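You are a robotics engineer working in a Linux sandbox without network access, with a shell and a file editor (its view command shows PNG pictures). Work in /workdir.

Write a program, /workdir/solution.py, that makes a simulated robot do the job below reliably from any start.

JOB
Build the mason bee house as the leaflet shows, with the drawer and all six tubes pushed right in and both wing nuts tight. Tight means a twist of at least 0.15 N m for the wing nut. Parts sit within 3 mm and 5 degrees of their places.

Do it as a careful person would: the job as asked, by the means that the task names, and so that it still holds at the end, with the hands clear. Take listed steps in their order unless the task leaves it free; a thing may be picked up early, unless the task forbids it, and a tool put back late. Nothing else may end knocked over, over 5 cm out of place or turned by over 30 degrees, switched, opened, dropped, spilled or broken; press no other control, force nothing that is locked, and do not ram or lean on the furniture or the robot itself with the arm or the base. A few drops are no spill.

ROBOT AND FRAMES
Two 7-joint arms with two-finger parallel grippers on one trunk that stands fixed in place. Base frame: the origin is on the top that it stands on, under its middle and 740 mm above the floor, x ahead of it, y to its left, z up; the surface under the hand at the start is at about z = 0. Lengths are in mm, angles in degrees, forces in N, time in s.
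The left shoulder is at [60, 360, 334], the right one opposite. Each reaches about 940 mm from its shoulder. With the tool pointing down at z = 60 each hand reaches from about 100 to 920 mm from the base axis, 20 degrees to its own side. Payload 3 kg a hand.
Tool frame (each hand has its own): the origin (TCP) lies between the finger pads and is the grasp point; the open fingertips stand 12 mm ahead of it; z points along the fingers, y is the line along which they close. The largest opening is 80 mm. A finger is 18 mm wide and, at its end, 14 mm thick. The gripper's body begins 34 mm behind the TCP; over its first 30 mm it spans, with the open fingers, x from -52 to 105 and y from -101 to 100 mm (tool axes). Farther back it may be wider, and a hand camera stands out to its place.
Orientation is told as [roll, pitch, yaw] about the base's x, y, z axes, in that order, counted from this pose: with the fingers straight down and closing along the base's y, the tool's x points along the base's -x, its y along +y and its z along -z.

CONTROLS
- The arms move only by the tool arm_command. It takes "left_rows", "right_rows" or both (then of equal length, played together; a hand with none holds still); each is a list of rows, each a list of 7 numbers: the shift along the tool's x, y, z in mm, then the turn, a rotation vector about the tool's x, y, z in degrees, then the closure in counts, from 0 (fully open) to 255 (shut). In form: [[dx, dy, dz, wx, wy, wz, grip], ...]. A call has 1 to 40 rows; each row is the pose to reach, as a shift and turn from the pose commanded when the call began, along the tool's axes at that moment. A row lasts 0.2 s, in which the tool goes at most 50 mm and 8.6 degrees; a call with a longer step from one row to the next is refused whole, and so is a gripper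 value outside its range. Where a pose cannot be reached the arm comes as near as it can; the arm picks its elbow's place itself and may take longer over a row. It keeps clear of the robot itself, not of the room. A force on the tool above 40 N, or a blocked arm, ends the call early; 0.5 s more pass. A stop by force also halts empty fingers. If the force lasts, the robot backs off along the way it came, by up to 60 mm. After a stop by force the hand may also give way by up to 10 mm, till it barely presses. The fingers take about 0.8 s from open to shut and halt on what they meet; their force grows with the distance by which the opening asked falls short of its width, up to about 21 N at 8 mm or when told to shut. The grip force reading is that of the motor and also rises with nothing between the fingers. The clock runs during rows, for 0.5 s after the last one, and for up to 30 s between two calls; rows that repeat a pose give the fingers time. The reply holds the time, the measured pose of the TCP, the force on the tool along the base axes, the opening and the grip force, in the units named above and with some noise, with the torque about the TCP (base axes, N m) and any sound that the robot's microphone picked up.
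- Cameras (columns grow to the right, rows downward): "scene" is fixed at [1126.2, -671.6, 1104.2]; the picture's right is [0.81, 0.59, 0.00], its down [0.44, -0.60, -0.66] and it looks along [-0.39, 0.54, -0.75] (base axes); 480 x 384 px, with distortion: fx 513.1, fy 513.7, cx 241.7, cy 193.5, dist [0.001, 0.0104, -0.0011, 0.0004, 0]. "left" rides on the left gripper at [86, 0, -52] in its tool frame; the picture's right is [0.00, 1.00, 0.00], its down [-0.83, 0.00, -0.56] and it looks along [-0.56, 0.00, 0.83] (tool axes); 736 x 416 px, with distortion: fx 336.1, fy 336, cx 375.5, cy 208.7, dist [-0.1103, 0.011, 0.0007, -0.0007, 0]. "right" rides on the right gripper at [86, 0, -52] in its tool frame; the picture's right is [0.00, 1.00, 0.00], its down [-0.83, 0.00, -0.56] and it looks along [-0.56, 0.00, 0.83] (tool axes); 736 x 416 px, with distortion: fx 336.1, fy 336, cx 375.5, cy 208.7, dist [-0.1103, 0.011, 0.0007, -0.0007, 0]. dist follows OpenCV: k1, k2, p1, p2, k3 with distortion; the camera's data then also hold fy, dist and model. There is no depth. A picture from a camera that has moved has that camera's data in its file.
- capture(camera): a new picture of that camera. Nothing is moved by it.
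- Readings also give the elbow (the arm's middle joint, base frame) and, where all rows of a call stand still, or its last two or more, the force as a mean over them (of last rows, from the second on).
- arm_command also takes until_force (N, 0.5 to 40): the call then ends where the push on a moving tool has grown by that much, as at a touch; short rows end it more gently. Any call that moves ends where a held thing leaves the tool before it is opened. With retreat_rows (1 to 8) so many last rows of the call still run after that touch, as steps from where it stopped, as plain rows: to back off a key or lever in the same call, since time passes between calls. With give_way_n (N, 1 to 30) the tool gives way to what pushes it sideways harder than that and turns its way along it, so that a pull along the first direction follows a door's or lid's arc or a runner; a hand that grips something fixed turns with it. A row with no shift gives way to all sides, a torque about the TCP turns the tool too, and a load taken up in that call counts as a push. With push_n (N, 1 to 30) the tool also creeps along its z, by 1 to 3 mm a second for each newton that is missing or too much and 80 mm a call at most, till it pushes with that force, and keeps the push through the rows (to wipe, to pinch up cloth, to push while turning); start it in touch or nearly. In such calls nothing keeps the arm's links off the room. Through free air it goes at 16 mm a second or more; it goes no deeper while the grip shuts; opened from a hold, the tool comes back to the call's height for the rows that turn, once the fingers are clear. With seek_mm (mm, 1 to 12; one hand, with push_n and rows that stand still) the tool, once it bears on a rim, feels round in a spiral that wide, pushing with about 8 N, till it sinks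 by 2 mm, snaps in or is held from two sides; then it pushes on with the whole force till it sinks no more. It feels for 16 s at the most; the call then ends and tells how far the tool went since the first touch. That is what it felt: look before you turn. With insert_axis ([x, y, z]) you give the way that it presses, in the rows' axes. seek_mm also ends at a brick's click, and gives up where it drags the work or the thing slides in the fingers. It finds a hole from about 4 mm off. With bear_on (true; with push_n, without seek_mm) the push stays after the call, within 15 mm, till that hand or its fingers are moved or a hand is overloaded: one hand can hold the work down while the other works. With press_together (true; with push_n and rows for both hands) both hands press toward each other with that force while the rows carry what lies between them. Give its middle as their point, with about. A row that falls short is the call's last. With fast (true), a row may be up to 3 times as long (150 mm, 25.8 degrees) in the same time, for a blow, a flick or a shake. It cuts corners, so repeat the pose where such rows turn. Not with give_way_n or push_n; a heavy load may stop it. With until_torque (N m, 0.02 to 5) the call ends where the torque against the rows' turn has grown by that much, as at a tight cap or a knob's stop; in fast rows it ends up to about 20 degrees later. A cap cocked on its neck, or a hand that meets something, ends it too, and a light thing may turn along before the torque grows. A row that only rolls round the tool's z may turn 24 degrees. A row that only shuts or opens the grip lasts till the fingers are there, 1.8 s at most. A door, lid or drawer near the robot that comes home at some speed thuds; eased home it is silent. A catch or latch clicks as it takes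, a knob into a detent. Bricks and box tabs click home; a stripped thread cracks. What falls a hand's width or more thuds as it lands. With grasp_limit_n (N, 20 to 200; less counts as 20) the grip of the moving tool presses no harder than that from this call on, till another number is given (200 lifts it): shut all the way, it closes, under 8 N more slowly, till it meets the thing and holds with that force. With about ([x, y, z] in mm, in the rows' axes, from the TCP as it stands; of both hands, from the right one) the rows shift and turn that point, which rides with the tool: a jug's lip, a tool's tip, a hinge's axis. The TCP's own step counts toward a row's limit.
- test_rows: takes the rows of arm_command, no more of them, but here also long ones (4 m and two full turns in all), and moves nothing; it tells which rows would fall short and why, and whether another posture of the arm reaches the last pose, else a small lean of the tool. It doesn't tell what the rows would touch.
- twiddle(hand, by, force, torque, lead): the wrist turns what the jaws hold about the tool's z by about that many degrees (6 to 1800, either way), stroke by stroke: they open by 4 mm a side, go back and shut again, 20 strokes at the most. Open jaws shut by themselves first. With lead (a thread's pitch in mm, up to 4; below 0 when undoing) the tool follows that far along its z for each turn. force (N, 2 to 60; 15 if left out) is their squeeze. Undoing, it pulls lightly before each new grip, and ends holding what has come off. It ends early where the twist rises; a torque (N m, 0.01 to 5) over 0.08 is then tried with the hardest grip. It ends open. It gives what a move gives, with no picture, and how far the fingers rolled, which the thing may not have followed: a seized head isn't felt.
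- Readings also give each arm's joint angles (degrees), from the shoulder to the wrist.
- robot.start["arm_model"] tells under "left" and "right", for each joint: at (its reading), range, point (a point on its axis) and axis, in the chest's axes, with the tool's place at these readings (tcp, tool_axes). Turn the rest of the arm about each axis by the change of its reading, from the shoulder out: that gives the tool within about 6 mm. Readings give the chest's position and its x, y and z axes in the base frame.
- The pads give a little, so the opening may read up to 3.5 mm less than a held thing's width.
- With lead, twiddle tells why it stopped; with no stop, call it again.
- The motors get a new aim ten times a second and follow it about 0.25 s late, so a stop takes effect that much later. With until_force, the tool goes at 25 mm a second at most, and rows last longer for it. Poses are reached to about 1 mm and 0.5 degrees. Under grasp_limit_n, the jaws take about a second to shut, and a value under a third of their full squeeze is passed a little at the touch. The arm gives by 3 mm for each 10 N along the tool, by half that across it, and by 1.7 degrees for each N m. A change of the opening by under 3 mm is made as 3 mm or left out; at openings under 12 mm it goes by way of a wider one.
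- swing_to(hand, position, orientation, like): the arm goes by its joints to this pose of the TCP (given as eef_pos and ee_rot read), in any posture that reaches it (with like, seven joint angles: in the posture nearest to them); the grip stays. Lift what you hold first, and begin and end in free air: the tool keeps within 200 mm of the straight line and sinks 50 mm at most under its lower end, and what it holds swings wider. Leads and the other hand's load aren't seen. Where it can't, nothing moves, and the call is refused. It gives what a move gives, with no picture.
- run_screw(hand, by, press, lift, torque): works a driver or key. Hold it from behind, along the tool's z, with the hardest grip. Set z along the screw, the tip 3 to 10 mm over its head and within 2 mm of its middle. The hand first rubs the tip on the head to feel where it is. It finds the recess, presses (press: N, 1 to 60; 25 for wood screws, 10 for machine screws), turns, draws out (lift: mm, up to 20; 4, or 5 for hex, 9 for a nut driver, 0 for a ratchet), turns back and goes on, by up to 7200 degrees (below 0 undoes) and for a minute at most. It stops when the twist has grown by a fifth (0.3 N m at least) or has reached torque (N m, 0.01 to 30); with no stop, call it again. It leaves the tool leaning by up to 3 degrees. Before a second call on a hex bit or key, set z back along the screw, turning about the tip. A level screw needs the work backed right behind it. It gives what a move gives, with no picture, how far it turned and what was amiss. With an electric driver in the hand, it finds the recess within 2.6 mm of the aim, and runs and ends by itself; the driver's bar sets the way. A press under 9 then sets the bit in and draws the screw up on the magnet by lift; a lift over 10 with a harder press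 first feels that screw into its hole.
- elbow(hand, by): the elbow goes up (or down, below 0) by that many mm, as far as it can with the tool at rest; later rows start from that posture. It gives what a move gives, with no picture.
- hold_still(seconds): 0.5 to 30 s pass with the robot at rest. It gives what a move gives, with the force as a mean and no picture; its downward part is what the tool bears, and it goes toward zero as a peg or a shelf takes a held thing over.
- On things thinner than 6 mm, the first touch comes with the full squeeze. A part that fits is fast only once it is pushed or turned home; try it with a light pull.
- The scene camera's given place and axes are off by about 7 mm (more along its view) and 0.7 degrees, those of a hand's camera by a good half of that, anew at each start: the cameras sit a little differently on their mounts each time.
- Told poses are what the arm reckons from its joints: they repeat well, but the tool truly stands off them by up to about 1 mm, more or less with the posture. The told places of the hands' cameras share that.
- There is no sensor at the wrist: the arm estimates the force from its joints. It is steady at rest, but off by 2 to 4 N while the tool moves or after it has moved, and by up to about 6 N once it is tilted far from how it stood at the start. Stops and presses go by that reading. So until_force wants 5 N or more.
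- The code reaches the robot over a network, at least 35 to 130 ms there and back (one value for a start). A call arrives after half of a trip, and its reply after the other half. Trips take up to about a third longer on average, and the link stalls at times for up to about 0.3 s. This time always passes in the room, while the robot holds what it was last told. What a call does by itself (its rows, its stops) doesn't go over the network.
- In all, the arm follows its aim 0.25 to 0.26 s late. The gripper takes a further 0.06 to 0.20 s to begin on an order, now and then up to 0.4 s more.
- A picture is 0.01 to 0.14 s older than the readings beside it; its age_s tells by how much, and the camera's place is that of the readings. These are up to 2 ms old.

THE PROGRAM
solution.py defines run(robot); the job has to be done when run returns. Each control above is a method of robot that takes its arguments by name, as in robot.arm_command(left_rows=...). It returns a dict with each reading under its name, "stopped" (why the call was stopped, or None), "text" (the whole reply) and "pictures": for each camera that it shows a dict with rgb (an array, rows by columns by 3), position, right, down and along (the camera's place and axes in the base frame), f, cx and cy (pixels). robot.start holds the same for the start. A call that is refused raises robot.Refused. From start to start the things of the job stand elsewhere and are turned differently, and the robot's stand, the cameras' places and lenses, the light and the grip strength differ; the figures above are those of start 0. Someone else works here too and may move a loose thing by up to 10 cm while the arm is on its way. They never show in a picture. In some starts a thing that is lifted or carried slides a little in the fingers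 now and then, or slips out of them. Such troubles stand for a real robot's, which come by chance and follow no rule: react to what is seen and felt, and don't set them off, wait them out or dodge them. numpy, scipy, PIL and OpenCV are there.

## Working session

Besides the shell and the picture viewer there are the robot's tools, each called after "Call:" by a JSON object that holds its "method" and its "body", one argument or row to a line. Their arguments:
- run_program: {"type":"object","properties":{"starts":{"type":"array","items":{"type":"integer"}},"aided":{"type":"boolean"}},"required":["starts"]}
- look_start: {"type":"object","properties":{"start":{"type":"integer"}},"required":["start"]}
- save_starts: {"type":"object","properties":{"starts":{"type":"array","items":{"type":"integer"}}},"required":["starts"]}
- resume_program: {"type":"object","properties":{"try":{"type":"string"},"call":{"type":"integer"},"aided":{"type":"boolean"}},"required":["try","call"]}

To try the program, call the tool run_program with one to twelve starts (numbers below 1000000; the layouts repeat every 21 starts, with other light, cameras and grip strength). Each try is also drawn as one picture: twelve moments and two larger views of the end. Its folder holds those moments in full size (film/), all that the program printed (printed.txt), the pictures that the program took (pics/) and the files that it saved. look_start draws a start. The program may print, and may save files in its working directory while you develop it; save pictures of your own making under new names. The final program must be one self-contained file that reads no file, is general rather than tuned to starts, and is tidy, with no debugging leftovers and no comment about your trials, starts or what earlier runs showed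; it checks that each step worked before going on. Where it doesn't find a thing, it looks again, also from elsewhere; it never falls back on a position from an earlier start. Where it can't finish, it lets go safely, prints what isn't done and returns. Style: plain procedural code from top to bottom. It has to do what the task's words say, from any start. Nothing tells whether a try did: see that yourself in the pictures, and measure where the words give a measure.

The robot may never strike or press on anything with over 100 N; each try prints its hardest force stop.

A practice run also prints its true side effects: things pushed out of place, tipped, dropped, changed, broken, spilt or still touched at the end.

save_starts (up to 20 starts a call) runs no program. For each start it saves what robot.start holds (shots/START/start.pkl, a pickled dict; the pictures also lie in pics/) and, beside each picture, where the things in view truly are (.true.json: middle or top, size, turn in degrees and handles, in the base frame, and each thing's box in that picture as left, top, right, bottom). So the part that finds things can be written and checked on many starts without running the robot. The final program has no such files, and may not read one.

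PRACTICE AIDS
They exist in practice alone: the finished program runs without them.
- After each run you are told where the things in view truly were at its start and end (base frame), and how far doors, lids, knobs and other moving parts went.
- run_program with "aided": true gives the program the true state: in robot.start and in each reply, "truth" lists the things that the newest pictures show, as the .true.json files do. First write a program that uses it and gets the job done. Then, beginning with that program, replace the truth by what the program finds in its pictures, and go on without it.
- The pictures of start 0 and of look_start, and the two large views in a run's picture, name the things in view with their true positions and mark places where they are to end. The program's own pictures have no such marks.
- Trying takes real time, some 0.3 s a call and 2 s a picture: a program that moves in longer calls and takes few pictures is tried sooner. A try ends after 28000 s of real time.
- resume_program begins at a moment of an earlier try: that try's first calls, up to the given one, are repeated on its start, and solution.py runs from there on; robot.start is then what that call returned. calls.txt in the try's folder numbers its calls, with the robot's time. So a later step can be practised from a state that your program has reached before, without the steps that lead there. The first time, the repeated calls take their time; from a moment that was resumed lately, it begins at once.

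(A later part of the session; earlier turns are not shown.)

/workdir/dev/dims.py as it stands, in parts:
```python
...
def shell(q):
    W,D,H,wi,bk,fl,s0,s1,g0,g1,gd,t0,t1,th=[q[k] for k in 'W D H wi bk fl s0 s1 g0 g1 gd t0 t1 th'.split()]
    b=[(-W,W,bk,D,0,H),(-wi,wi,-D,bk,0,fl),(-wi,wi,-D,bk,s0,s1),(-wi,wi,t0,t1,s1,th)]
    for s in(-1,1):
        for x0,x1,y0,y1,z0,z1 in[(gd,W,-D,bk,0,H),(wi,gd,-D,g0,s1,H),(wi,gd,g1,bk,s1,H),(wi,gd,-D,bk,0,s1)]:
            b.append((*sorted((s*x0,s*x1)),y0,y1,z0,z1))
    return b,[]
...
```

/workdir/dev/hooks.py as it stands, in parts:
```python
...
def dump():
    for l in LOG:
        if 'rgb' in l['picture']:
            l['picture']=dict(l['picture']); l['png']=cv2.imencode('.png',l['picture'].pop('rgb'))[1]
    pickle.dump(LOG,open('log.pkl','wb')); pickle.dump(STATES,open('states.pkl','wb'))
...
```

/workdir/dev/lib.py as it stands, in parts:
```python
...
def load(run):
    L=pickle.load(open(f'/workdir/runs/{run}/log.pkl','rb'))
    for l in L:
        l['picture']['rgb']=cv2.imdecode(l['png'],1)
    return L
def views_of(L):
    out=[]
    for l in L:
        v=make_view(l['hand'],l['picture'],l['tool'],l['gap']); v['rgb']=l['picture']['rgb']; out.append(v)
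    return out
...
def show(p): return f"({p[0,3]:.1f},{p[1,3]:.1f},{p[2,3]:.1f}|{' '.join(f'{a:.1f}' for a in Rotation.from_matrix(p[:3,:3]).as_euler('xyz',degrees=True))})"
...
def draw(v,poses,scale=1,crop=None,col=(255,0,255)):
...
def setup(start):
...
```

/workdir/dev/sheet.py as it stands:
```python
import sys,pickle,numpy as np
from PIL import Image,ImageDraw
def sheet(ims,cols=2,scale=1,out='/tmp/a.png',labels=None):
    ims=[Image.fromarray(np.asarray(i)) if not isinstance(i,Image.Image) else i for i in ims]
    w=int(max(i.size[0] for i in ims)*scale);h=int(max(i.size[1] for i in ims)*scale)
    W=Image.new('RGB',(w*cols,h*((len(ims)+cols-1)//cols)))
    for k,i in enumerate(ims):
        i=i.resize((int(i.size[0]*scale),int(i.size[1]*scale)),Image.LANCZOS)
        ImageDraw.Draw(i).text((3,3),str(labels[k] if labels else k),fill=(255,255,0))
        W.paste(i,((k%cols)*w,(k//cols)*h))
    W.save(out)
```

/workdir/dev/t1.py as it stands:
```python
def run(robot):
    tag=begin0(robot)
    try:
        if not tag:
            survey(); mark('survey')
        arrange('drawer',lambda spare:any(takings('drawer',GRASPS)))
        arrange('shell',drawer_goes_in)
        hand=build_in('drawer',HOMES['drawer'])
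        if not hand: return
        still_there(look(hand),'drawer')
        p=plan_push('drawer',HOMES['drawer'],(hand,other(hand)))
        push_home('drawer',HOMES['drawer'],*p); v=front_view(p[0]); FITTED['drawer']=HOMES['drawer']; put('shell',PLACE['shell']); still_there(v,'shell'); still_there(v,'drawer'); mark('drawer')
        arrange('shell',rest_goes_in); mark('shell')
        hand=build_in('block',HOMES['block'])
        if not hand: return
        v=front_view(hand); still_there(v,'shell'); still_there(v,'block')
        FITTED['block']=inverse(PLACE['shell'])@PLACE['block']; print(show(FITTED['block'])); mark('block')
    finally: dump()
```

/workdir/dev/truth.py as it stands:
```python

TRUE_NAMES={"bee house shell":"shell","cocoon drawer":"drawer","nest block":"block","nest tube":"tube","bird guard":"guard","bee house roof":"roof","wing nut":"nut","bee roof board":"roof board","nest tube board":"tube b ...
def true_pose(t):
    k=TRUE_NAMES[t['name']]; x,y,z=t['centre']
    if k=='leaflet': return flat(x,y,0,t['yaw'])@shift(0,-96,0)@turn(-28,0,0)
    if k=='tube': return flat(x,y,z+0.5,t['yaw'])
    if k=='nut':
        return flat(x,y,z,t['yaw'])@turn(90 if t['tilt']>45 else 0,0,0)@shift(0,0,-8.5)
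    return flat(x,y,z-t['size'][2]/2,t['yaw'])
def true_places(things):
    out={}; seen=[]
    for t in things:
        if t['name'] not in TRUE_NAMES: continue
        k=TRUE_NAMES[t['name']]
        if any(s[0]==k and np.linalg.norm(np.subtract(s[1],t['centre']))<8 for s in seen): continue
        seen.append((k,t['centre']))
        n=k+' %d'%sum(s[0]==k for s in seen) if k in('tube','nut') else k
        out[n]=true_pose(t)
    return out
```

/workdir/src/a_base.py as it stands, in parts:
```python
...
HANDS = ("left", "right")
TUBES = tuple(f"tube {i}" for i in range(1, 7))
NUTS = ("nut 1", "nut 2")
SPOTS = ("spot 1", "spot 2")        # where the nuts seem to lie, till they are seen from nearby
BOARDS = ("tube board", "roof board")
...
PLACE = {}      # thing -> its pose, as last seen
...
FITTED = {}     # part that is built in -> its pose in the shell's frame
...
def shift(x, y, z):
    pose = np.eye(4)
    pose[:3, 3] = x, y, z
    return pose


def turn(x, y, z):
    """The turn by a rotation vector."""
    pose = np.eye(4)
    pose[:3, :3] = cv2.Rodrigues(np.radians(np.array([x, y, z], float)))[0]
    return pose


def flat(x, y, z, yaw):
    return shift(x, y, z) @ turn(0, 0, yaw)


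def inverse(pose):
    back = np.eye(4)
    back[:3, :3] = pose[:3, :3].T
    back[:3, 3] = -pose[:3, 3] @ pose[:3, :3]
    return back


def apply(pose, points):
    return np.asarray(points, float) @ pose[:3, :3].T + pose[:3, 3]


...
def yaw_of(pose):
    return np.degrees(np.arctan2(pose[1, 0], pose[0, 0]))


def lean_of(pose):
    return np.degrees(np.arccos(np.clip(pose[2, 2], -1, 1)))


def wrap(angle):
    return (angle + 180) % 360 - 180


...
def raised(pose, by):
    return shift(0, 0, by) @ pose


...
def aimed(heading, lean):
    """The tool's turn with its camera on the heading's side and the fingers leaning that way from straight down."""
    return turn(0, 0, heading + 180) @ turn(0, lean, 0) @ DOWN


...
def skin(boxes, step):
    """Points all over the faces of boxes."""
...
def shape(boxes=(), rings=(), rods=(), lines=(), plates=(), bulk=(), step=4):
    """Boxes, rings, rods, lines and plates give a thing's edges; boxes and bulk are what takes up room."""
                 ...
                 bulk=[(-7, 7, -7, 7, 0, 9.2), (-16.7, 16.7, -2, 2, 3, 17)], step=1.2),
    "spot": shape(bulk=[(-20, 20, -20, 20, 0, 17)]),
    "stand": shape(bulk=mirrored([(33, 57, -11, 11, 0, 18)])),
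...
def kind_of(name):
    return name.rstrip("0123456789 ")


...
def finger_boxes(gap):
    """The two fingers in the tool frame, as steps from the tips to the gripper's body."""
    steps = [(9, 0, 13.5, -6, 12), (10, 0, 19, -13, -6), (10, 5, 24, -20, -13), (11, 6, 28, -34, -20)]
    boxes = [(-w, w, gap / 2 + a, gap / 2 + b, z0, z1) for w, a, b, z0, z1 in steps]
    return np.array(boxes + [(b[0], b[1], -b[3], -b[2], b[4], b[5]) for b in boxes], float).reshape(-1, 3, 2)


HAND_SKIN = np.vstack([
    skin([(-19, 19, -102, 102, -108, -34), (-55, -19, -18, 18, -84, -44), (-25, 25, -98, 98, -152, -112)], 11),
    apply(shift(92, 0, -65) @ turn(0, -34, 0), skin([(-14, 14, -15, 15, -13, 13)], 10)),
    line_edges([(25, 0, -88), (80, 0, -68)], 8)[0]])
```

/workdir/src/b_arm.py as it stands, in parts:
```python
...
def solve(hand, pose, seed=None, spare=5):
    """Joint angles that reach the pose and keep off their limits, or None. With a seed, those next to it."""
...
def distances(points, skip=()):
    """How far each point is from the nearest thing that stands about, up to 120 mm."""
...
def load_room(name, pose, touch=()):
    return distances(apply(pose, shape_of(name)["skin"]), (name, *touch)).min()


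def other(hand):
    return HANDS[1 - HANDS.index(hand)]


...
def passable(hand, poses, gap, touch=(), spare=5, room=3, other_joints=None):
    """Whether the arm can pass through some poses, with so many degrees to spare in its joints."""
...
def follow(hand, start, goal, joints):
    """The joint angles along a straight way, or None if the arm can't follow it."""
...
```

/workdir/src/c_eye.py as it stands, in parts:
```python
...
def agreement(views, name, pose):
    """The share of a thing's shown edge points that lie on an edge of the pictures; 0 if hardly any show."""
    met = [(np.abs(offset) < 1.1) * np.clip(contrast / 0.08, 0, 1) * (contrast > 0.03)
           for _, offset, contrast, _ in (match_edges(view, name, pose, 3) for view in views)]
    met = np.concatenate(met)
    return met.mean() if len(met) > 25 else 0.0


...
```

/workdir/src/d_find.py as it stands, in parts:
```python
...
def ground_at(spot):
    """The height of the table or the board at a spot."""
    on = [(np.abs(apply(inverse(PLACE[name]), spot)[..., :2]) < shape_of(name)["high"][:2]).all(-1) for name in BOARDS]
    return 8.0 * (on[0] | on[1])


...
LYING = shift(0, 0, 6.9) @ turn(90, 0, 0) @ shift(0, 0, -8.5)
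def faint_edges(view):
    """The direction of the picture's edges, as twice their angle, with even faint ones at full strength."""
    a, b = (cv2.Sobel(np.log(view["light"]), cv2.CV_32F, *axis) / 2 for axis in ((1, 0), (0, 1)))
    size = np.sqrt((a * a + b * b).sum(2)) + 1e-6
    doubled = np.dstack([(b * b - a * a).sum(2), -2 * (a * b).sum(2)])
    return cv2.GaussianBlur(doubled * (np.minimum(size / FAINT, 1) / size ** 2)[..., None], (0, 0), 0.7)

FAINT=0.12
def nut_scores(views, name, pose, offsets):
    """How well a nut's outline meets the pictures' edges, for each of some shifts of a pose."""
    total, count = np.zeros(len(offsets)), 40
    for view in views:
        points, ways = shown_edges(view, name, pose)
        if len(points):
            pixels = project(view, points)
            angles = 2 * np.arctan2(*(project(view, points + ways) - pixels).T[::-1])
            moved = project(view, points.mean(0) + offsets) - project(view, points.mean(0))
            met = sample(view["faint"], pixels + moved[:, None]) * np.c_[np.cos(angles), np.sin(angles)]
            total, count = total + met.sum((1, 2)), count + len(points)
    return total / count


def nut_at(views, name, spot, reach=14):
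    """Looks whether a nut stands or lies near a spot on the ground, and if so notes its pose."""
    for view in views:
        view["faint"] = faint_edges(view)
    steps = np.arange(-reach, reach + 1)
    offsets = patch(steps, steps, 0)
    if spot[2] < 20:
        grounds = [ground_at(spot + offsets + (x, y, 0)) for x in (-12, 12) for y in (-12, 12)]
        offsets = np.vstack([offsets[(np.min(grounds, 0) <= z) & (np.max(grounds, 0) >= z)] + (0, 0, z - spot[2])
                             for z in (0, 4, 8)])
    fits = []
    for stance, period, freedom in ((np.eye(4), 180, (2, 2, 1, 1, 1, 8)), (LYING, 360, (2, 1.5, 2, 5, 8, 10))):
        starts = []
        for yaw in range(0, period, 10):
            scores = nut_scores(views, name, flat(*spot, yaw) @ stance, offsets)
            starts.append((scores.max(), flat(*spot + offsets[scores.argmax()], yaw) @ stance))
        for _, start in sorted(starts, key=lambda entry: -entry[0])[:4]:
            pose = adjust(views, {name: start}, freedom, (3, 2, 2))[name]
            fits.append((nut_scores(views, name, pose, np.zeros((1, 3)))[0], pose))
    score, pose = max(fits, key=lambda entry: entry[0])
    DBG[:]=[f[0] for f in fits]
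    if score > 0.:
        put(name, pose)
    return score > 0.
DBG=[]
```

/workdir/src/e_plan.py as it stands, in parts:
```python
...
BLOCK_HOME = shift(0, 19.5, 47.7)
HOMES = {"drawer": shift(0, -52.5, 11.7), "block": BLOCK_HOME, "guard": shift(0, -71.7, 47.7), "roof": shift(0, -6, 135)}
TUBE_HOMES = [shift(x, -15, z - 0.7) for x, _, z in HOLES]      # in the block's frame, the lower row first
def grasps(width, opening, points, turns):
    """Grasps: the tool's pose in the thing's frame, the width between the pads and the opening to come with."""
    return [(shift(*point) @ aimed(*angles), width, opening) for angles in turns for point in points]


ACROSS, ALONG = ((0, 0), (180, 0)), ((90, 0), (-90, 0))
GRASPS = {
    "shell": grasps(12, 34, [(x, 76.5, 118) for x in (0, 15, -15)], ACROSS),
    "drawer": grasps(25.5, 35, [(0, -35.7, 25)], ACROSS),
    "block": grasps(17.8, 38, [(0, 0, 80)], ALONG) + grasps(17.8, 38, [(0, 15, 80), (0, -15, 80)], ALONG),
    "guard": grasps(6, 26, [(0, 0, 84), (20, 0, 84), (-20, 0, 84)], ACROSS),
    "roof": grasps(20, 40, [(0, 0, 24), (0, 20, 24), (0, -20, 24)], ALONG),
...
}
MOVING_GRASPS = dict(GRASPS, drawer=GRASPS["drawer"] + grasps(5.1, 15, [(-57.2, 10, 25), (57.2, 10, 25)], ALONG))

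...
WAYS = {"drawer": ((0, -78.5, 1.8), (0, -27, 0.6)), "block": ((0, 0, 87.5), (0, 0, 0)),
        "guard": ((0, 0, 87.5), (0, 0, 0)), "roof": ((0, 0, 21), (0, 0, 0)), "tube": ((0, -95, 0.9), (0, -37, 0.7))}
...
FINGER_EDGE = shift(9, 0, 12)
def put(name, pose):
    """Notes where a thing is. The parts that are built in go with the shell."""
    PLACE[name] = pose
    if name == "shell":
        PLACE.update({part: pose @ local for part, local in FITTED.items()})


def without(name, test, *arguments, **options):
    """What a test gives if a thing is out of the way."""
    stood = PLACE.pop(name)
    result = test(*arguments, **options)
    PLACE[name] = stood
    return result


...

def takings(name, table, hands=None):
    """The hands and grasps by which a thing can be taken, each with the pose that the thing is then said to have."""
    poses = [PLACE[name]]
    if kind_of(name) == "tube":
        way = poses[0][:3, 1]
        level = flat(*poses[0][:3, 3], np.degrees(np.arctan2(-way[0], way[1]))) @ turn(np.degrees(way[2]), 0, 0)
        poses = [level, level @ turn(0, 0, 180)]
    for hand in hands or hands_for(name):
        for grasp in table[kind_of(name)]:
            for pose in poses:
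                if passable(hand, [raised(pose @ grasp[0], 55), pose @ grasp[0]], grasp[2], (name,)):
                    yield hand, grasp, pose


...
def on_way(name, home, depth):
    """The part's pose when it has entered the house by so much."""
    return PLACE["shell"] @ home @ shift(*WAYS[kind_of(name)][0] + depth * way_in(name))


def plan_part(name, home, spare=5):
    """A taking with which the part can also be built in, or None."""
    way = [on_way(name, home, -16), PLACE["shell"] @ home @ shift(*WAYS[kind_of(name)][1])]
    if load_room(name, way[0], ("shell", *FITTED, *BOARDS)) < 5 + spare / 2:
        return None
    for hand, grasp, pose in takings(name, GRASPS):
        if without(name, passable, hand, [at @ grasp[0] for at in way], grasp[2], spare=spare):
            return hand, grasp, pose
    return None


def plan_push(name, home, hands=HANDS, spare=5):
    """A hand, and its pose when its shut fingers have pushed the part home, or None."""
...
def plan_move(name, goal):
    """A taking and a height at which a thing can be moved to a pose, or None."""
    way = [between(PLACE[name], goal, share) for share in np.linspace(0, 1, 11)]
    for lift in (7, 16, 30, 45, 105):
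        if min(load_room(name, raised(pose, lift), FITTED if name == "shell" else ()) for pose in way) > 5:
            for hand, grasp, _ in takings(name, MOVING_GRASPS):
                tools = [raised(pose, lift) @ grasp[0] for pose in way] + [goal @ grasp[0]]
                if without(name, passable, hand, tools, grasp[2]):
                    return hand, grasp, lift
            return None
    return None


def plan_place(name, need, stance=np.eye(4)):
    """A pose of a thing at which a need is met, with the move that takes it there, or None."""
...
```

View /tmp/a.png

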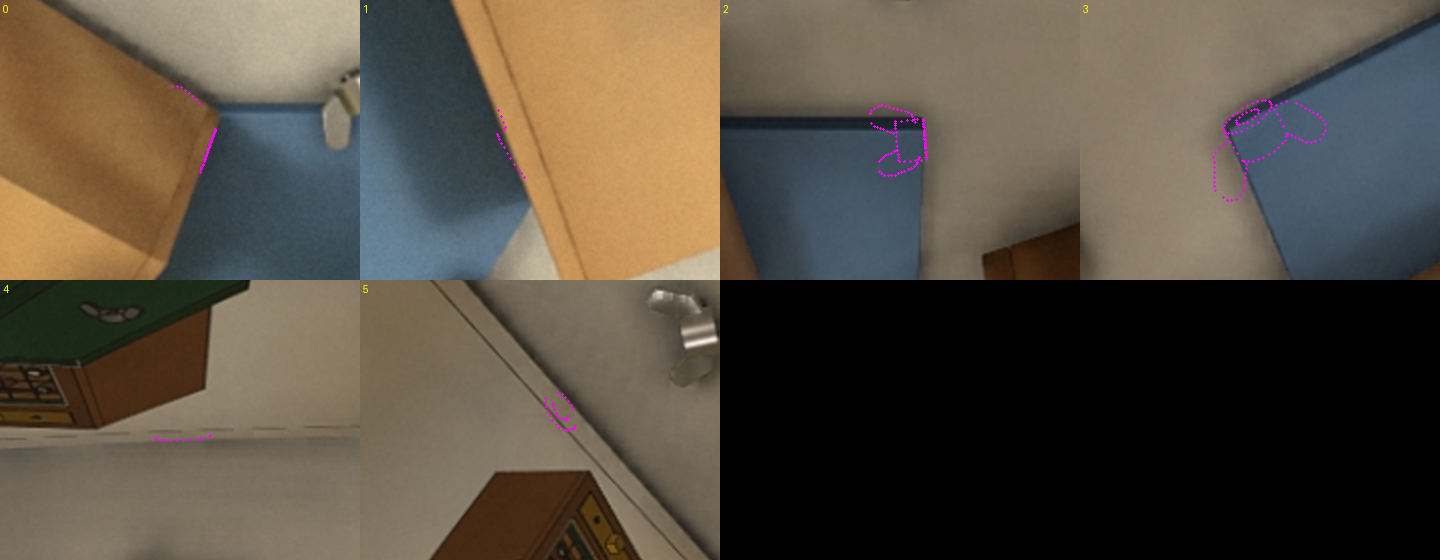

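```bash
cd /workdir && python3 - <<'E'
p='src/d_find.py'; s=open(p).read()
s=s.replace("size / FAINT","size / 0.1").replace("\nFAINT=0.12\n","\n\n").replace("\nDBG=[]\n","\n")
s=s.replace("total, count = np.zeros(len(offsets)), 40","total = np.zeros(len(offsets))")
s=s.replace("""            total, count = total + met.sum((1, 2)), count + len(points)
    return total / count
""","""            total += met.sum((1, 2)) / max(len(points), 115)
    return total / len(views)
""")
s=s.replace("""            fits.append((nut_scores(views, name, pose, np.zeros((1, 3)))[0], pose))
    score, pose = max(fits, key=lambda entry: entry[0])
    DBG[:]=[f[0] for f in fits]
    if score > 0.:
        put(name, pose)
    return score > 0.
""","""            fits.append((nut_scores(views, name, pose, np.zeros((1, 3)))[0] * agreement(views, name, pose), pose))
    score, pose = max(fits, key=lambda entry: entry[0])
    if score > 0.17:
        put(name, pose)
    return score > 0.17
""")
open(p,'w').write(s)
E
for r in 018 019 020 021; do echo == $r; head -c 1500 runs/${r}_start4/printed.txt; done
cat > /tmp/v.py <<'E'
exec(open('/workdir/dev/lib.py').read())
L=load('018_start4'); print(len(L))
sheet([views_of([l])[0]['rgb'] for l in L[-4:]],2)
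E
python3 /tmp/v.py
```

```text
== 018
resumed roof /workdir/runs/017_start4/states.pkl
['(445.0,-112.5,8.0|0.0 0.0 0.0)', '(500.0,-102.5,8.0|0.0 0.0 0.0)']
nut 1 -90 0 0
nut 2 -90 0 1
Traceback (most recent call last):
  File "solution.py", line 1407, in run
    hand,g,_=next(takings(n,{'nut':G},(h,)))
             ~~~~^^^^^^^^^^^^^^^^^^^^^^^^^^^
StopIteration
== 019
resumed roof /workdir/runs/017_start4/states.pkl
nut 1 180 20 0
nut 2 180 20 1
nut 2 -135 0 2
  v3 nut 1 (-0.1,1.0,0.0|-0.0 0.0 0.2) 0.73
True
took [499.4, -105.2, 22.3] [0.1, -0.1, 90.4] F [-0.2, 0.8, 0.3] T [-0.17, 0.18, -0.08] gap 12.6 []
  v4 held nut 1 (-0.7,0.0,2.1|-0.1 -1.6 -0.2) 0.72
True
  v5 held nut 1 (-0.9,0.7,0.2|0.4 -1.1 -0.4) 0.81
  v5 roof (-0.9,1.1,-0.1|-0.1 -0.3 0.0) 0.74
  v6 held nut 1 (-0.3,-0.3,0.3|0.2 -0.3 0.2) 0.80
  v6 roof (-0.2,0.0,0.0|-0.1 0.2 -0.1) 0.77
(536.3,3.1,159.5|0.0 0.0 90.0)
 [537.0, 4.9, 177.7] [-0.3, 2.2, 90.8] F [0.3, -0.6, 1.3] T [0.01, -0.1, 0.09] gap 12.6 []
MARK over call=117 t=161.8
== 020
resumed over /workdir/runs/019_start4/states.pkl
over [534.8, 2.0, 176.4] [-0.2, -0.3, 90.3] F [0.1, -0.1, 0.7] T [-0.04, 0.12, -0.08] gap 12.6 []
  STOP c124 right [535.6, 2.4, 167.4] F[0.1, -0.6, 0.4] stopped in row 10 (right hand): the force on the tool changed by as mu
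touch [535.6, 2.4, 167.4] [0.0, 0.0, 89.9] F [0.1, -0.6, 0.4] T [0.08, 0.03, -0.02] gap 12.6 ["stopped in row 10 (right hand): the force on the tool changed by as much as was asked; the commanded pose now lies on the row's line, as far along as the tool got"]
still [535.1, 2.4, 167.4] [0.0, 0.0, 89.9] F [1.4, -2.2, 0.4] T [0.05, 0.04, -0.06] gap 12.6 []
seek [535.5, 3.3, 164.5] [-0.1, -0.2, 90.1] F [-1.5, 1.0, 7.1] T [-0.15, 0.04, 0.0] gap 12.6 ['the right tool went since the first touch: [0.5, 0.7, -2.9]']
MARK sought call=130 t=190.2
turn [535.2, 3.5, 164.3] [0.1, -0.1, 29.9] F [1.7, 1.6, 5.7] T [-0.17, 0.27, -0.12] gap 12.6 []
turn [535.3, 3.6, 164.1] [0.0, 0.0, -29.9] F [0.1, 0.4, 6.2] T [-0.03, -0.01, -0.16] gap 12.6 []
MARK turned call=134 t=194.0
tw [533.8, 2.2, 160.8] [0.0, 0.3, -29.8] F [0.4, 1.7, -0.5] T [-0.15, -0.1, -0.04] gap 42.2 ['fingers rolled: 720.0', 'strokes: 5']
[ 53.5  22.1 -16.7 116.8   9.6  42.5  60.7]
== 021
resumed turned /workdir/runs/020_start4/states.pkl
tw [533.3, 2.7, 161.0] [-0.1, 0.2, -99.7] F [-0.2, 1.7, -0.9] T [-0.16, -0.06, 0.01] gap 42.2 ['fingers rolled: 790.0', 'strokes: 5']
118.8 254.8 None ['stopped', 'text', 'time_s', 'chest position', 'chest axes', 'fingers rolled', 'strokes', 'pictures']
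tw [531.8, 1.4, 160.9] [-0.1, 0.2, -100.4] F [0.6, -0.2, -0.7] T [0.01, 0.15, -0.1] gap 20.4 ['fingers rolled: 900.0', 'strokes: 6']
119.1 316.6 None ['stopped', 'text', 'time_s', 'chest position', 'chest axes', 'fingers rolled', 'strokes', 'pictures']
tw [529.0, 0.3, 159.9] [-0.1, 0.2, -101.2] F [-0.1, 0.2, -0.4] T [-0.07, -0.06, -0.15] gap 20.4 ['fingers rolled: 900.0', 'strokes: 6']
118.7 378.4 None ['stopped', 'text', 'time_s', 'chest position', 'chest axes', 'fingers rolled', 'strokes', 'pictures']
2
```

View /tmp/a.png

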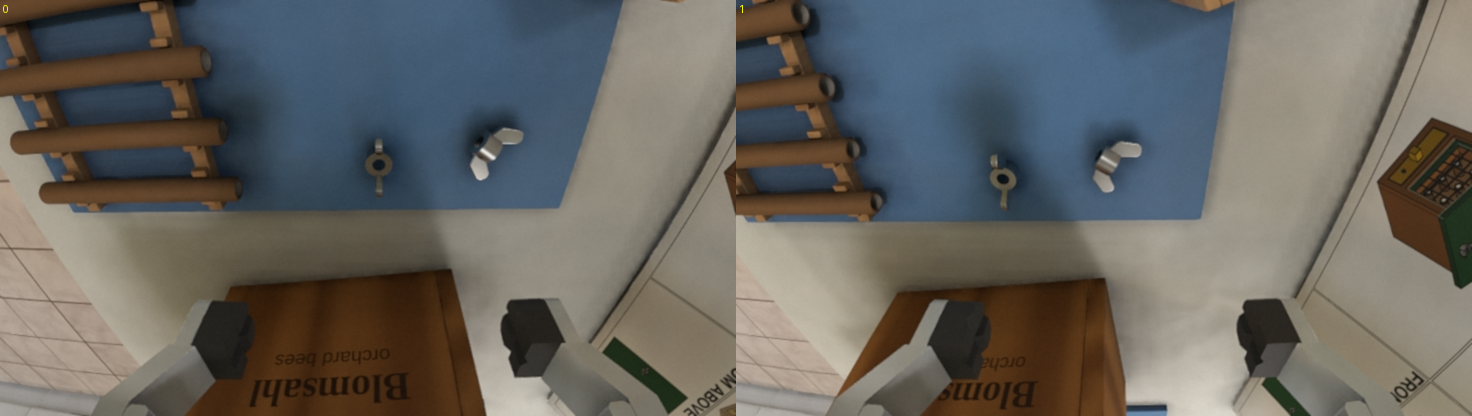

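```bash
cd /workdir && cat > /tmp/v.py <<'E'
exec(open('/workdir/dev/lib.py').read())
L=load('019_start4'); print(len(L))
V=views_of(L)
sheet([V[5]['rgb'],V[6]['rgb'],draw(V[5],{},scale=4,crop=(284,250,184,104)),draw(V[6],{},scale=4,crop=(284,290,184,104))],2)
E
python3 /tmp/v.py
```

```text
7
```

View /tmp/a.png

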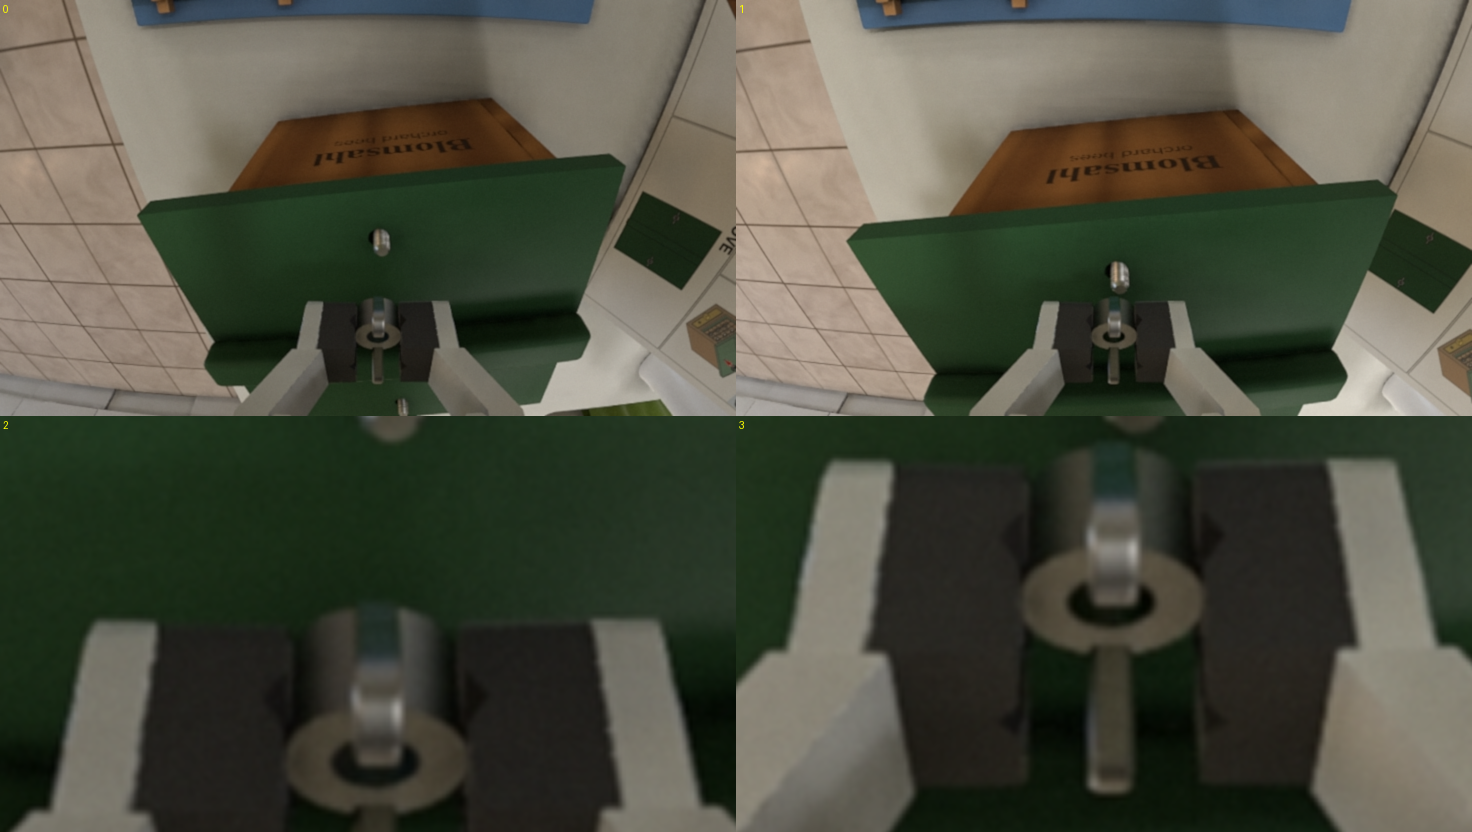

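```bash
cd /workdir && python3 - <<'E'
def sub(p,a,b,n=1):
    s=open(p).read(); assert a in s,(p,a); open(p,'w').write(s.replace(a,b) if n==0 else s.replace(a,b,n))
sub('src/a_base.py','''    "spot": shape(''','''    "stud": shape(rods=[((0, 0, 5), 2, 3, 5, ())], bulk=[(-3, 3, -3, 3, 0, 10)], step=1),
    "spot": shape(''')
sub('src/e_plan.py','''    """Notes where a thing is. The parts that are built in go with the shell."""
    PLACE[name] = pose
    if name == "shell":
        PLACE.update({part: pose @ local for part, local in FITTED.items()})
''','''    """Notes where a thing is. The shell and the parts that are built in go together."""
    if name in FITTED:
        name, pose = "shell", pose @ inverse(FITTED[name])
    PLACE[name] = pose
    if name == "shell":
        PLACE.update({part: pose @ local for part, local in FITTED.items()})
''')
sub('src/e_plan.py','''def takings(name, table, hands=None):
    """The hands and grasps by which a thing can be taken, each with the pose that the thing is then said to have."""''',
'''def floor_of(name):
    """The height of what a nut rests on."""
    lowest = apply(PLACE[name], (0, 0, 4.6))[2] - (4.6 if lean_of(PLACE[name]) < 45 else 6.9)
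    return min((0, 8, apply(PLACE["roof"], (0, 0, 10))[2]), key=lambda level: abs(level - lowest))


def pinch(name, point, heading, lean, above=0):
    """The tool's pose in a nut's frame that has a point between the pads and the fingertips just clear of the floor."""
    pose = aimed(heading, lean)
    height = floor_of(name) + above + 1.4 + np.abs(pose[2, :3]) @ FINGER_EDGE[:3, 3]
    pose[:3, 3] = point + pose[:3, 2] * (height - point[2]) / pose[2, 2]
    return inverse(PLACE[name]) @ pose


def hub_grasps(name):
    hub = apply(PLACE[name], (0, 0, 4.6))
    return [(pinch(name, hub, yaw_of(PLACE[name]) + side, 0, 0.8), 12.6, 30) for side in (0, 180)]


def wing_grasps(name):
    """Grasps of a nut by the tips of its wings. That of a lying nut has the camera above when the nut is stood up."""
    pose = PLACE[name]
    turns = [(yaw_of(pose) + side, 0) for side in (90, -90)]
    if lean_of(pose) > 45:
        turns = [(np.degrees(np.arctan2(pose[1, 2], pose[0, 2])), lean) for lean in (-10, 0)]
    return [(pinch(name, apply(pose, (0, 0, 13)), *angles), 33, 42) for angles in turns]


def moving_grasps(name):
    """Grasps that do for moving a thing aside. A nut is taken any way round, or above a board's edge by its ends."""
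    if name not in NUTS:
        return GRASPS[name] + (DRAWER_SIDES if name == "drawer" else [])
    middle, yaw = apply(PLACE[name], (0, 0, 7.5)), yaw_of(PLACE[name])
    turns = sorted(range(0, 360, 15), key=lambda angle: abs(wrap(2 * angle)))
    return [(pinch(name, apply(flat(*middle, yaw + angle), (aside, 0, 0)), yaw + angle, lean, above), 12, 42)
            for above, lean, aside in ((0, 0, 0), (0, -22, 0), (8, 0, 0), (0, 0, 5), (0, 0, -5), (8, -22, 0))
            for angle in turns[:6 if above else None]]


def takings(name, options, hands=None):
    """The hands and grasps by which a thing can be taken, each with the pose that the thing is then said to have."""''')
sub('src/e_plan.py',"for grasp in table[kind_of(name)]:","for grasp in options:")
sub('src/e_plan.py',"takings(name, GRASPS)","takings(name, GRASPS[kind_of(name)])")
sub('src/e_plan.py',"takings(name, MOVING_GRASPS)","takings(name, moving_grasps(name))")
sub('src/e_plan.py','''MOVING_GRASPS = dict(GRASPS, drawer=GRASPS["drawer"] + grasps(5.1, 15, [(-57.2, 10, 25), (57.2, 10, 25)], ALONG))''',
'''DRAWER_SIDES = grasps(5.1, 15, [(-57.2, 10, 25), (57.2, 10, 25)], ALONG)''')
sub('src/d_find.py',"(LYING, 360, (2, 1.5, 2, 5, 8, 10))","(LYING, 360, (2, 1.5, 2, 1.5, 8, 10))")
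sub('src/d_find.py',"(np.eye(4), 180, (2, 2, 1, 1, 1, 8))","(np.eye(4), 180, (2, 2, 1, 0.3, 0.3, 8))")
sub('dev/t1.py',"takings('drawer',GRASPS)","takings('drawer',GRASPS['drawer'])")
sub('dev/o_plan.py',"takings('drawer',GRASPS)","takings('drawer',GRASPS['drawer'])")
open('src/e_plan.py','a').write('''

STUDS = shift(-68, 0, 10), shift(68, 0, 10)                             # in the roof's frame
LEDGES = [shift(x, y, 10) for x in (-62, 62) for y in (-67, 67)]        # where a nut can be stood on the roof


def plan_standing(name, spare=5):
    """A taking with which a nut can be stood on the roof, and its pose there, or None."""
    options = wing_grasps(name) + (hub_grasps(name) if lean_of(PLACE[name]) < 45 else [])
    for hand, grasp, _ in takings(name, options):
        goals = [PLACE["roof"] @ ledge @ turn(0, 0, yaw) for ledge in LEDGES for yaw in range(0, 360, 15)]
        goals = [goal for goal in goals if without(name, hand_room, goal @ grasp[0], grasp[2]) > 3.5]
        for need in (20, spare):
            for goal in goals:
                if without(name, passable, hand, [raised(goal, 45) @ grasp[0], goal @ grasp[0]], grasp[2], spare=need):
                    return hand, grasp, goal
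    return None


def plan_steadying(hand, corners, postures, spare):
    """The pose in which a hand's shut fingers rest on one of the roof's corners, clear of the other arm, or None."""
    for lean in (55, 42, 68):
        for x, y in corners:
            inward = np.degrees(np.arctan2(-y, -x))
            for aside in (0, 30, -30, 60, -60):
                pose = PLACE["roof"] @ shift(x, y, 10) @ aimed(inward + aside, lean) @ shift(9, 0, -12)
                if all(passable(hand, [raised(pose, 25), pose], 0, ("roof",), spare, other_joints=joints)
                       for joints in postures):
                    return pose
    return None


def plan_turning(stud, hand, spare=5):
    """The pose from which a hand can turn a nut by half a turn, and that of the other hand meanwhile, or None."""
    for heading in range(0, 360, 20):
        start = PLACE["roof"] @ stud @ shift(0, 0, 17) @ aimed(heading, 0)
        sweep = [start @ turn(0, 0, angle) for angle in range(0, 181, 45)]
        if passable(hand, [raised(start, 45)] + sweep, 42, NUTS, spare + 8):
            postures = follow(hand, start, sweep[2], solve(hand, start))
            postures = postures and postures + (follow(hand, sweep[2], sweep[4], postures[-1]) or [])
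            steady = postures and plan_steadying(other(hand), [(-stud[0, 3], y) for y in (-72, 72)], postures[::4], spare)
            if steady is not None:
                return start, steady
    return None
''')
E
cat > dev/o_plan.py <<'E'
exec(open('/workdir/dev/lib.py').read())
def nuts_of(s):
    return {n:PLACE.pop(n) for n in NUTS if n in PLACE}
for s in map(int,sys.argv[1:]):
    setup(s); S=PLACE['shell']; PLACE['stand']=PLACE['guard']; N=nuts_of(s)
    for k,p in zip(SPOTS,N.values()): c=apply(p,(0,0,8.5)); PLACE[k]=shift(*c[:2],ground_at(c))
    out=f"{s} ({S[0,3]:.0f},{S[1,3]:.0f},{yaw_of(S):.0f})"
    def go(name,need):
        global out
        t=time.time()
        if need(6): return
        p=plan_place(name,need)
        out+=f" | {name} {need.__name__[:4]} "+(f"({p[0][0,3]:.0f},{p[0][1,3]:.0f},{yaw_of(p[0]):.0f}) {p[1][0]} {p[3]}" if p else 'NONE')+' %.0fs'%(time.time()-t)
        if p: put(name,p[0])
    go('drawer',lambda spare:any(takings('drawer',GRASPS['drawer'])))
    go('shell',drawer_goes_in)
    FITTED['drawer']=HOMES['drawer']; put('shell',PLACE['shell'])
    go('shell',rest_goes_in)
    FITTED.update(HOMES); FITTED.update({n:BLOCK_HOME@h for n,h in zip(TUBES,TUBE_HOMES)}); put('shell',PLACE['shell'])
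    for k in SPOTS: PLACE.pop(k,None)
    PLACE.update(N); pickle.dump((PLACE,FITTED),open(f'/tmp/end{s}.pkl','wb'))
    print(out,flush=True)
E
(python3 dev/o_plan.py 0 1 2 3 4 5 6 7 8 9 10 > /tmp/p1.txt 2>&1 &) ; python3 dev/o_plan.py 11 12 13 14 15 16 17 18 19 20 > /tmp/p2.txt 2>&1; sleep 20; cat /tmp/p1.txt /tmp/p2.txt
```

```text
0 (527,12,-100) | shell draw NONE 25s | shell rest (535,26,-0) l 7 3s
1 (542,73,-100) | shell draw NONE 15s | shell rest (616,60,-105) l 7 3s
2 (483,-67,94) | shell draw NONE 32s | shell rest (484,-74,-0) r 30 2s
3 (476,63,79) | shell draw NONE 18s | shell rest (480,60,15) l 7 2s
4 (522,69,96) | shell draw NONE 24s | shell rest (518,60,15) l 7 2s
5 (468,43,-105) | shell draw NONE 19s | shell rest (462,60,-15) l 7 4s
6 (499,-98,98) | shell draw NONE 41s | shell rest (492,-90,-0) r 45 3s
7 (469,-31,84) | shell draw NONE 14s | shell rest (470,-24,-0) r 30 2s
8 (504,-30,-73) | shell draw NONE 28s | shell rest (496,-40,-15) r 7 2s
9 (479,-21,77) | shell draw NONE 18s | shell rest (484,-24,-0) r 30 2s
10 (478,-36,93) | shell draw NONE 9s | shell rest (468,-40,30) r 30 2s
11 (526,54,-24) | drawer <lam (639,274,-90) l 7 1s | shell draw NONE 25s
12 (475,60,90) | shell draw NONE 13s | shell rest (480,76,-0) l 30 2s
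13 (519,51,84) | shell draw NONE 21s | shell rest (514,60,-0) l 45 2s
14 (492,62,-154) | shell draw NONE 24s | shell rest (484,60,-0) l 7 3s
15 (467,-57,7) | shell draw NONE 42s
16 (514,-22,84) | shell draw NONE 8s | shell rest (514,-24,-0) r 30 2s
17 (520,59,-158) | shell draw NONE 20s | shell rest (518,60,-15) l 7 3s
18 (417,-22,43) | shell draw NONE 59s
19 (477,-46,14) | shell draw NONE 29s
20 (523,-35,94) | shell draw NONE 16s | shell rest (514,-40,-0) r 7 2s
```

```bash
cd /workdir && cat > /tmp/w.py <<'E'
exec(open('/workdir/dev/lib.py').read())
setup(15)
print(any(takings('drawer',GRASPS['drawer'])), plan_part('drawer',HOMES['drawer']), plan_push('drawer',HOMES['drawer']))
home=HOMES['drawer']; name='drawer'
way = [on_way(name, home, -16), PLACE["shell"] @ home @ shift(*WAYS[kind_of(name)][1])]
print(load_room(name, way[0], ("shell", *FITTED, *BOARDS)))
for g in GRASPS['drawer']:
    for at in way:
        p=at@g[0]; body, fingers = apply(p, HAND_SKIN), apply(p, skin(finger_boxes(g[2]), 10))
        print(distances(body,('drawer',)).min(), distances(fingers,('drawer',)).min(), fingers[:,2].min(), [solve(h,p) is not None for h in HANDS])
print(show(PLACE['shell']))
E
python3 /tmp/w.py; diff <(sed -n '/^def hand_room/,/^def arm_room/p' /tmp/src_bak1/b_arm.py) <(sed -n '/^def hand_room/,/^def arm_room/p' src/b_arm.py);  diff /tmp/src_bak1/e_plan.py /tmp/src_bak2/e_plan.py
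```

```text
True None None
0.0
0.0 5.0472934769183055 26.5 [True, True]
7.636197314229214 0.0 25.299999999999997 [True, True]
0.0 5.0472934769183055 26.5 [True, True]
7.636197314229214 0.0 25.299999999999997 [True, True]
(467.0,-57.0,0.0|0.0 0.0 7.0)
2c2
<     """The room round the gripper. The fingers may come near the table and the things named in touch."""
---
>     """The room round the gripper. The fingers need a third as much, and none from the things named in touch."""
4,5c4
<     return min(distances(body).min(), body[:, 2].min(), 3 * distances(fingers, (*touch, *BOARDS)).min(),
<                fingers[:, 2].min() + 10)
---
>     return min(distances(body).min(), body[:, 2].min(), 3 * distances(fingers, touch).min(), 3 * fingers[:, 2].min())
```

```bash
cd /workdir && cat >> /tmp/w.py <<'E'
p=way[1]@GRASPS['drawer'][0][0]; f=apply(p, skin(finger_boxes(35), 10)); d=distances(f,('drawer',))
print(np.round(apply(inverse(PLACE['shell']),f[d<1]),1)[:12])
E
python3 /tmp/w.py | tail -13; ls runs/013_start10; grep -n '^WAYS\|"drawer": grasps' -A1 runs/0{09,10,11,12,13}_start10/solution.py 2>/dev/null | cut -c1-220
```

```text
True None None
0.0
0.0 5.0472934769183055 26.5 [True, True]
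7.636197314229214 0.0 25.299999999999997 [True, True]
0.0 5.0472934769183055 26.5 [True, True]
7.636197314229214 0.0 25.299999999999997 [True, True]
(467.0,-57.0,0.0|0.0 0.0 7.0)
[[-10.  -78.7  43.3]
 [  0.  -78.7  43.3]
 [ 10.  -78.7  43.3]]
calls.txt
film
film.png
log.pkl
pics
printed.txt
solution.py
states.pkl
runs/009_start10/solution.py:889:    "drawer": grasps(25.5, 35, [(0, -35.7, 25)], ACROSS),
runs/009_start10/solution.py-890-    "block": grasps(17.8, 38, [(0, 0, 80)], ALONG) + grasps(17.8, 38, [(0, 15, 80), (0, -15, 80)], ALONG),
--
runs/009_start10/solution.py:898:WAYS = {"drawer": ((0, -94, 2.5), (0, -27, 1)), "block": ((0, 0, 105), (0, 0, 0)), "guard": ((0, 0, 105), (0, 0, 0)),
runs/009_start10/solution.py-899-        "roof": ((0, 0, 40), (0, 0, 0)), "tube": ((0, -110, 0), (0, -37, 0))}
--
runs/010_start10/solution.py:894:    "drawer": grasps(25.5, 35, [(0, -35.7, 25)], ACROSS),
runs/010_start10/solution.py-895-    "block": grasps(17.8, 38, [(0, 0, 80)], ALONG) + grasps(17.8, 38, [(0, 15, 80), (0, -15, 80)], ALONG),
--
runs/010_start10/solution.py:903:WAYS = {"drawer": ((0, -94, 1.8), (0, -27, 0.6)), "block": ((0, 0, 105), (0, 0, 0)), "guard": ((0, 0, 105), (0, 0, 0)),
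runs/010_start10/solution.py-904-        "roof": ((0, 0, 40), (0, 0, 0)), "tube": ((0, -110, 0), (0, -37, 0))}
--
runs/011_start10/solution.py:894:    "drawer": grasps(25.5, 35, [(0, -35.7, 25)], ACROSS),
runs/011_start10/solution.py-895-    "block": grasps(17.8, 38, [(0, 0, 80)], ALONG) + grasps(17.8, 38, [(0, 15, 80), (0, -15, 80)], ALONG),
--
runs/011_start10/solution.py:904:WAYS = {"drawer": ((0, -94, 1.8), (0, -27, 0.6)), "block": ((0, 0, 105), (0, 0, 0)), "guard": ((0, 0, 105), (0, 0, 0)),
runs/011_start10/solution.py-905-        "roof": ((0, 0, 40), (0, 0, 0)), "tube": ((0, -110, 0), (0, -37, 0))}
--
runs/012_start10/solution.py:912:    "drawer": grasps(25.5, 35, [(0, -35.7, 25)], ACROSS),
runs/012_start10/solution.py-913-    "block": grasps(17.8, 38, [(0, 0, 80)], ALONG) + grasps(17.8, 38, [(0, 15, 80), (0, -15, 80)], ALONG),
--
runs/012_start10/solution.py:922:WAYS = {"drawer": ((0, -94, 1.8), (0, -27, 0.6)), "block": ((0, 0, 105), (0, 0, 0)), "guard": ((0, 0, 105), (0, 0, 0)),
runs/012_start10/solution.py-923-        "roof": ((0, 0, 40), (0, 0, 0)), "tube": ((0, -110, 0), (0, -37, 0))}
--
runs/013_start10/solution.py:912:    "drawer": grasps(25.5, 35, [(0, -35.7, 25)], ACROSS),
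runs/013_start10/solution.py-913-    "block": grasps(17.8, 38, [(0, 0, 80)], ALONG) + grasps(17.8, 38, [(0, 15, 80), (0, -15, 80)], ALONG),
--
runs/013_start10/solution.py:921:WAYS = {"drawer": ((0, -78.5, 1.8), (0, -27, 0.6)), "block": ((0, 0, 87.5), (0, 0, 0)),
runs/013_start10/solution.py-922-        "guard": ((0, 0, 87.5), (0, 0, 0)), "roof": ((0, 0, 21), (0, 0, 0)), "tube": ((0, -95, 0.4), (0, -37, 0.2))}
```

```bash
cd /workdir && for f in plan_part passable finger_boxes hand_room; do diff <(sed -n "/^def $f/,/^$/p" runs/013_start10/solution.py) <(cat src/*.py | sed -n "/^def $f/,/^$/p"); done; grep -n '"shell": shape' -A6 runs/013_start10/solution.py
```

```text
6c6
<     for hand, grasp, pose in takings(name, GRASPS):
---
>     for hand, grasp, pose in takings(name, GRASPS[kind_of(name)]):
1c1
< def passable(hand, poses, gap, touch=(), spare=5, room=3):
---
> def passable(hand, poses, gap, touch=(), spare=5, room=3, other_joints=None):
3c3,5
<     joints, waiting = None, joints_of(other(hand)) if busy(other(hand)) else ROBOT[other(hand)]["parked"]
---
>     if other_joints is None:
>         other_joints = joints_of(other(hand)) if busy(other(hand)) else ROBOT[other(hand)]["parked"]
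>     joints = None
6c8
<         if joints is None or arm_room(hand, joints, waiting) < spare:
---
>         if joints is None or arm_room(hand, joints, other_joints) < spare:
2c2
<     """The room round the gripper. The fingers may come near the table and the things named in touch."""
---
>     """The room round the gripper. The fingers need a third as much, and none from the things named in touch."""
4,5c4
<     return min(distances(body).min(), body[:, 2].min(), 3 * distances(fingers, (*touch, *BOARDS)).min(),
<                fingers[:, 2].min() + 10)
---
>     return min(distances(body).min(), body[:, 2].min(), 3 * distances(fingers, touch).min(), 3 * fingers[:, 2].min())
167:    "shell": shape(
168-        boxes=[(-75, 75, 70.5, 82.5, 0, 135), (-61.2, 61.2, -82.5, 70.5, 0, 11.5), (-61.2, 61.2, -82.5, 70.5, 40, 47.5),
169-               (-61.2, 61.2, -38, -32.2, 47.5, 52.5)]
170-        + mirrored([(67.2, 75, -82.5, 70.5, 0, 135), (61.2, 67.2, -82.5, 70.5, 0, 47.5),
171-                    (61.2, 67.2, -82.5, -75.5, 47.5, 135), (61.2, 67.2, -68, 70.5, 47.5, 135)]),
172-        bulk=mirrored([(65, 71, -3, 3, 135, 156)])),
173-    "drawer": shape(
```

```bash
cd /workdir && head -5 runs/013_start10/printed.txt; for r in 009 011 012; do sed -n "/^def plan_part/,/^$/p" runs/${r}_start10/solution.py | tail -8;  sed -n "/^def finger_boxes/,/^$/p" runs/${r}_start10/solution.py | grep steps.=; done; cat runs/011_start10/printed.txt | head -30
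```

```text
resumed block /workdir/runs/010_start10/states.pkl
  v0 tube 1 (1.1,0.8,-0.0|0.0 0.0 0.1) 0.74
  v1 held tube 1 (0.5,-0.9,-2.2|0.1 -0.0 0.7) 0.95
  v2 held tube 1 (-0.7,-0.4,0.5|2.0 0.0 0.0) 0.98
  v2 shell (0.4,-0.3,-0.2|0.0 0.1 -0.0) 0.80
    way = [PLACE["shell"] @ home @ shift(*step) for step in WAYS[kind_of(name)]]
    if load_room(name, way[0], ("shell", *FITTED, *BOARDS)) < 5 + spare / 2:
        return None
    for hand, grasp, pose in takings(name, GRASPS):
        if without(name, passable, hand, [at @ grasp[0] for at in way], grasp[2], spare=spare):
            return hand, grasp, pose
    return None

    steps = [(9, 0, 13.5, -6, 12), (10, 0, 19, -13, -6), (10, 5, 24, -20, -13), (11, 6, 28, -34, -20)]
    way = [PLACE["shell"] @ home @ shift(*step) for step in WAYS[kind_of(name)]]
    if load_room(name, way[0], ("shell", *FITTED, *BOARDS)) < 5 + spare / 2:
        return None
    for hand, grasp, pose in takings(name, GRASPS):
        if without(name, passable, hand, [at @ grasp[0] for at in way], grasp[2], spare=spare):
            return hand, grasp, pose
    return None

    steps = [(9, 0, 13.5, -6, 12), (10, 0, 19, -13, -6), (10, 5, 24, -20, -13), (11, 6, 28, -34, -20)]
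    way = [PLACE["shell"] @ home @ shift(*step) for step in WAYS[kind_of(name)]]
    if load_room(name, way[0], ("shell", *FITTED, *BOARDS)) < 5 + spare / 2:
        return None
    for hand, grasp, pose in takings(name, GRASPS):
        if without(name, passable, hand, [at @ grasp[0] for at in way], grasp[2], spare=spare):
            return hand, grasp, pose
    return None

    steps = [(9, 0, 13.5, -6, 12), (10, 0, 19, -13, -6), (10, 5, 24, -20, -13), (11, 6, 28, -34, -20)]
resumed block /workdir/runs/010_start10/states.pkl
  v0 shell (0.5,-0.3,-0.9|-0.3 -0.0 0.1) 0.97
True
 [386.3, -2.3, 128.0] [-0.1, -12.3, -75.0] F [-0.5, 0.6, 1.8] T [-0.18, 0.26, -0.23] gap 14.0 []
  v1 shell (-0.5,0.2,0.4|0.2 0.1 0.1) 0.88
  v1 block (0.1,0.3,0.2|0.2 0.0 -0.1) 0.93
(0.8,20.0,47.8|0.5 -0.1 -0.1)
right (0.0,-54.0,2.5|180.0 -33.0 90.0)
  v2 tube 1 (4.8,-0.4,0.1|0.0 -0.0 -1.2) 0.52
  STOP c179 right [690.4, -353.6, 23.1] F[2.4, 0.2, 0.4] stopped in row 8 (right hand): the force on the tool changed by as muc
take(right,tube 1) -> False c180
 [689.0, -353.6, 70.6] [0.1, 31.1, -0.1] F [2.4, -1.9, -0.8] T [0.1, 0.24, 0.03] gap 18.9 []
Traceback (most recent call last):
  File "solution.py", line 1364, in run
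    glide(h,raised(tool_of(h),30),8); still_held(look(h)); print(show(inverse(HELD[h][1])))
                                      ~~~~~~~~~~^^^^^^^^^
  File "solution.py", line 1342, in g
    b=get().copy(); ok=f(view,*a); n=HELD[view['hand']][0] if held else a[0]
      ~~~^^
  File "solution.py", line 1341, in <lambda>
    get=lambda: HELD[view['hand']][1] if held else PLACE[a[0]]
                ~~~~^^^^^^^^^^^^^^
KeyError: 'right'
```

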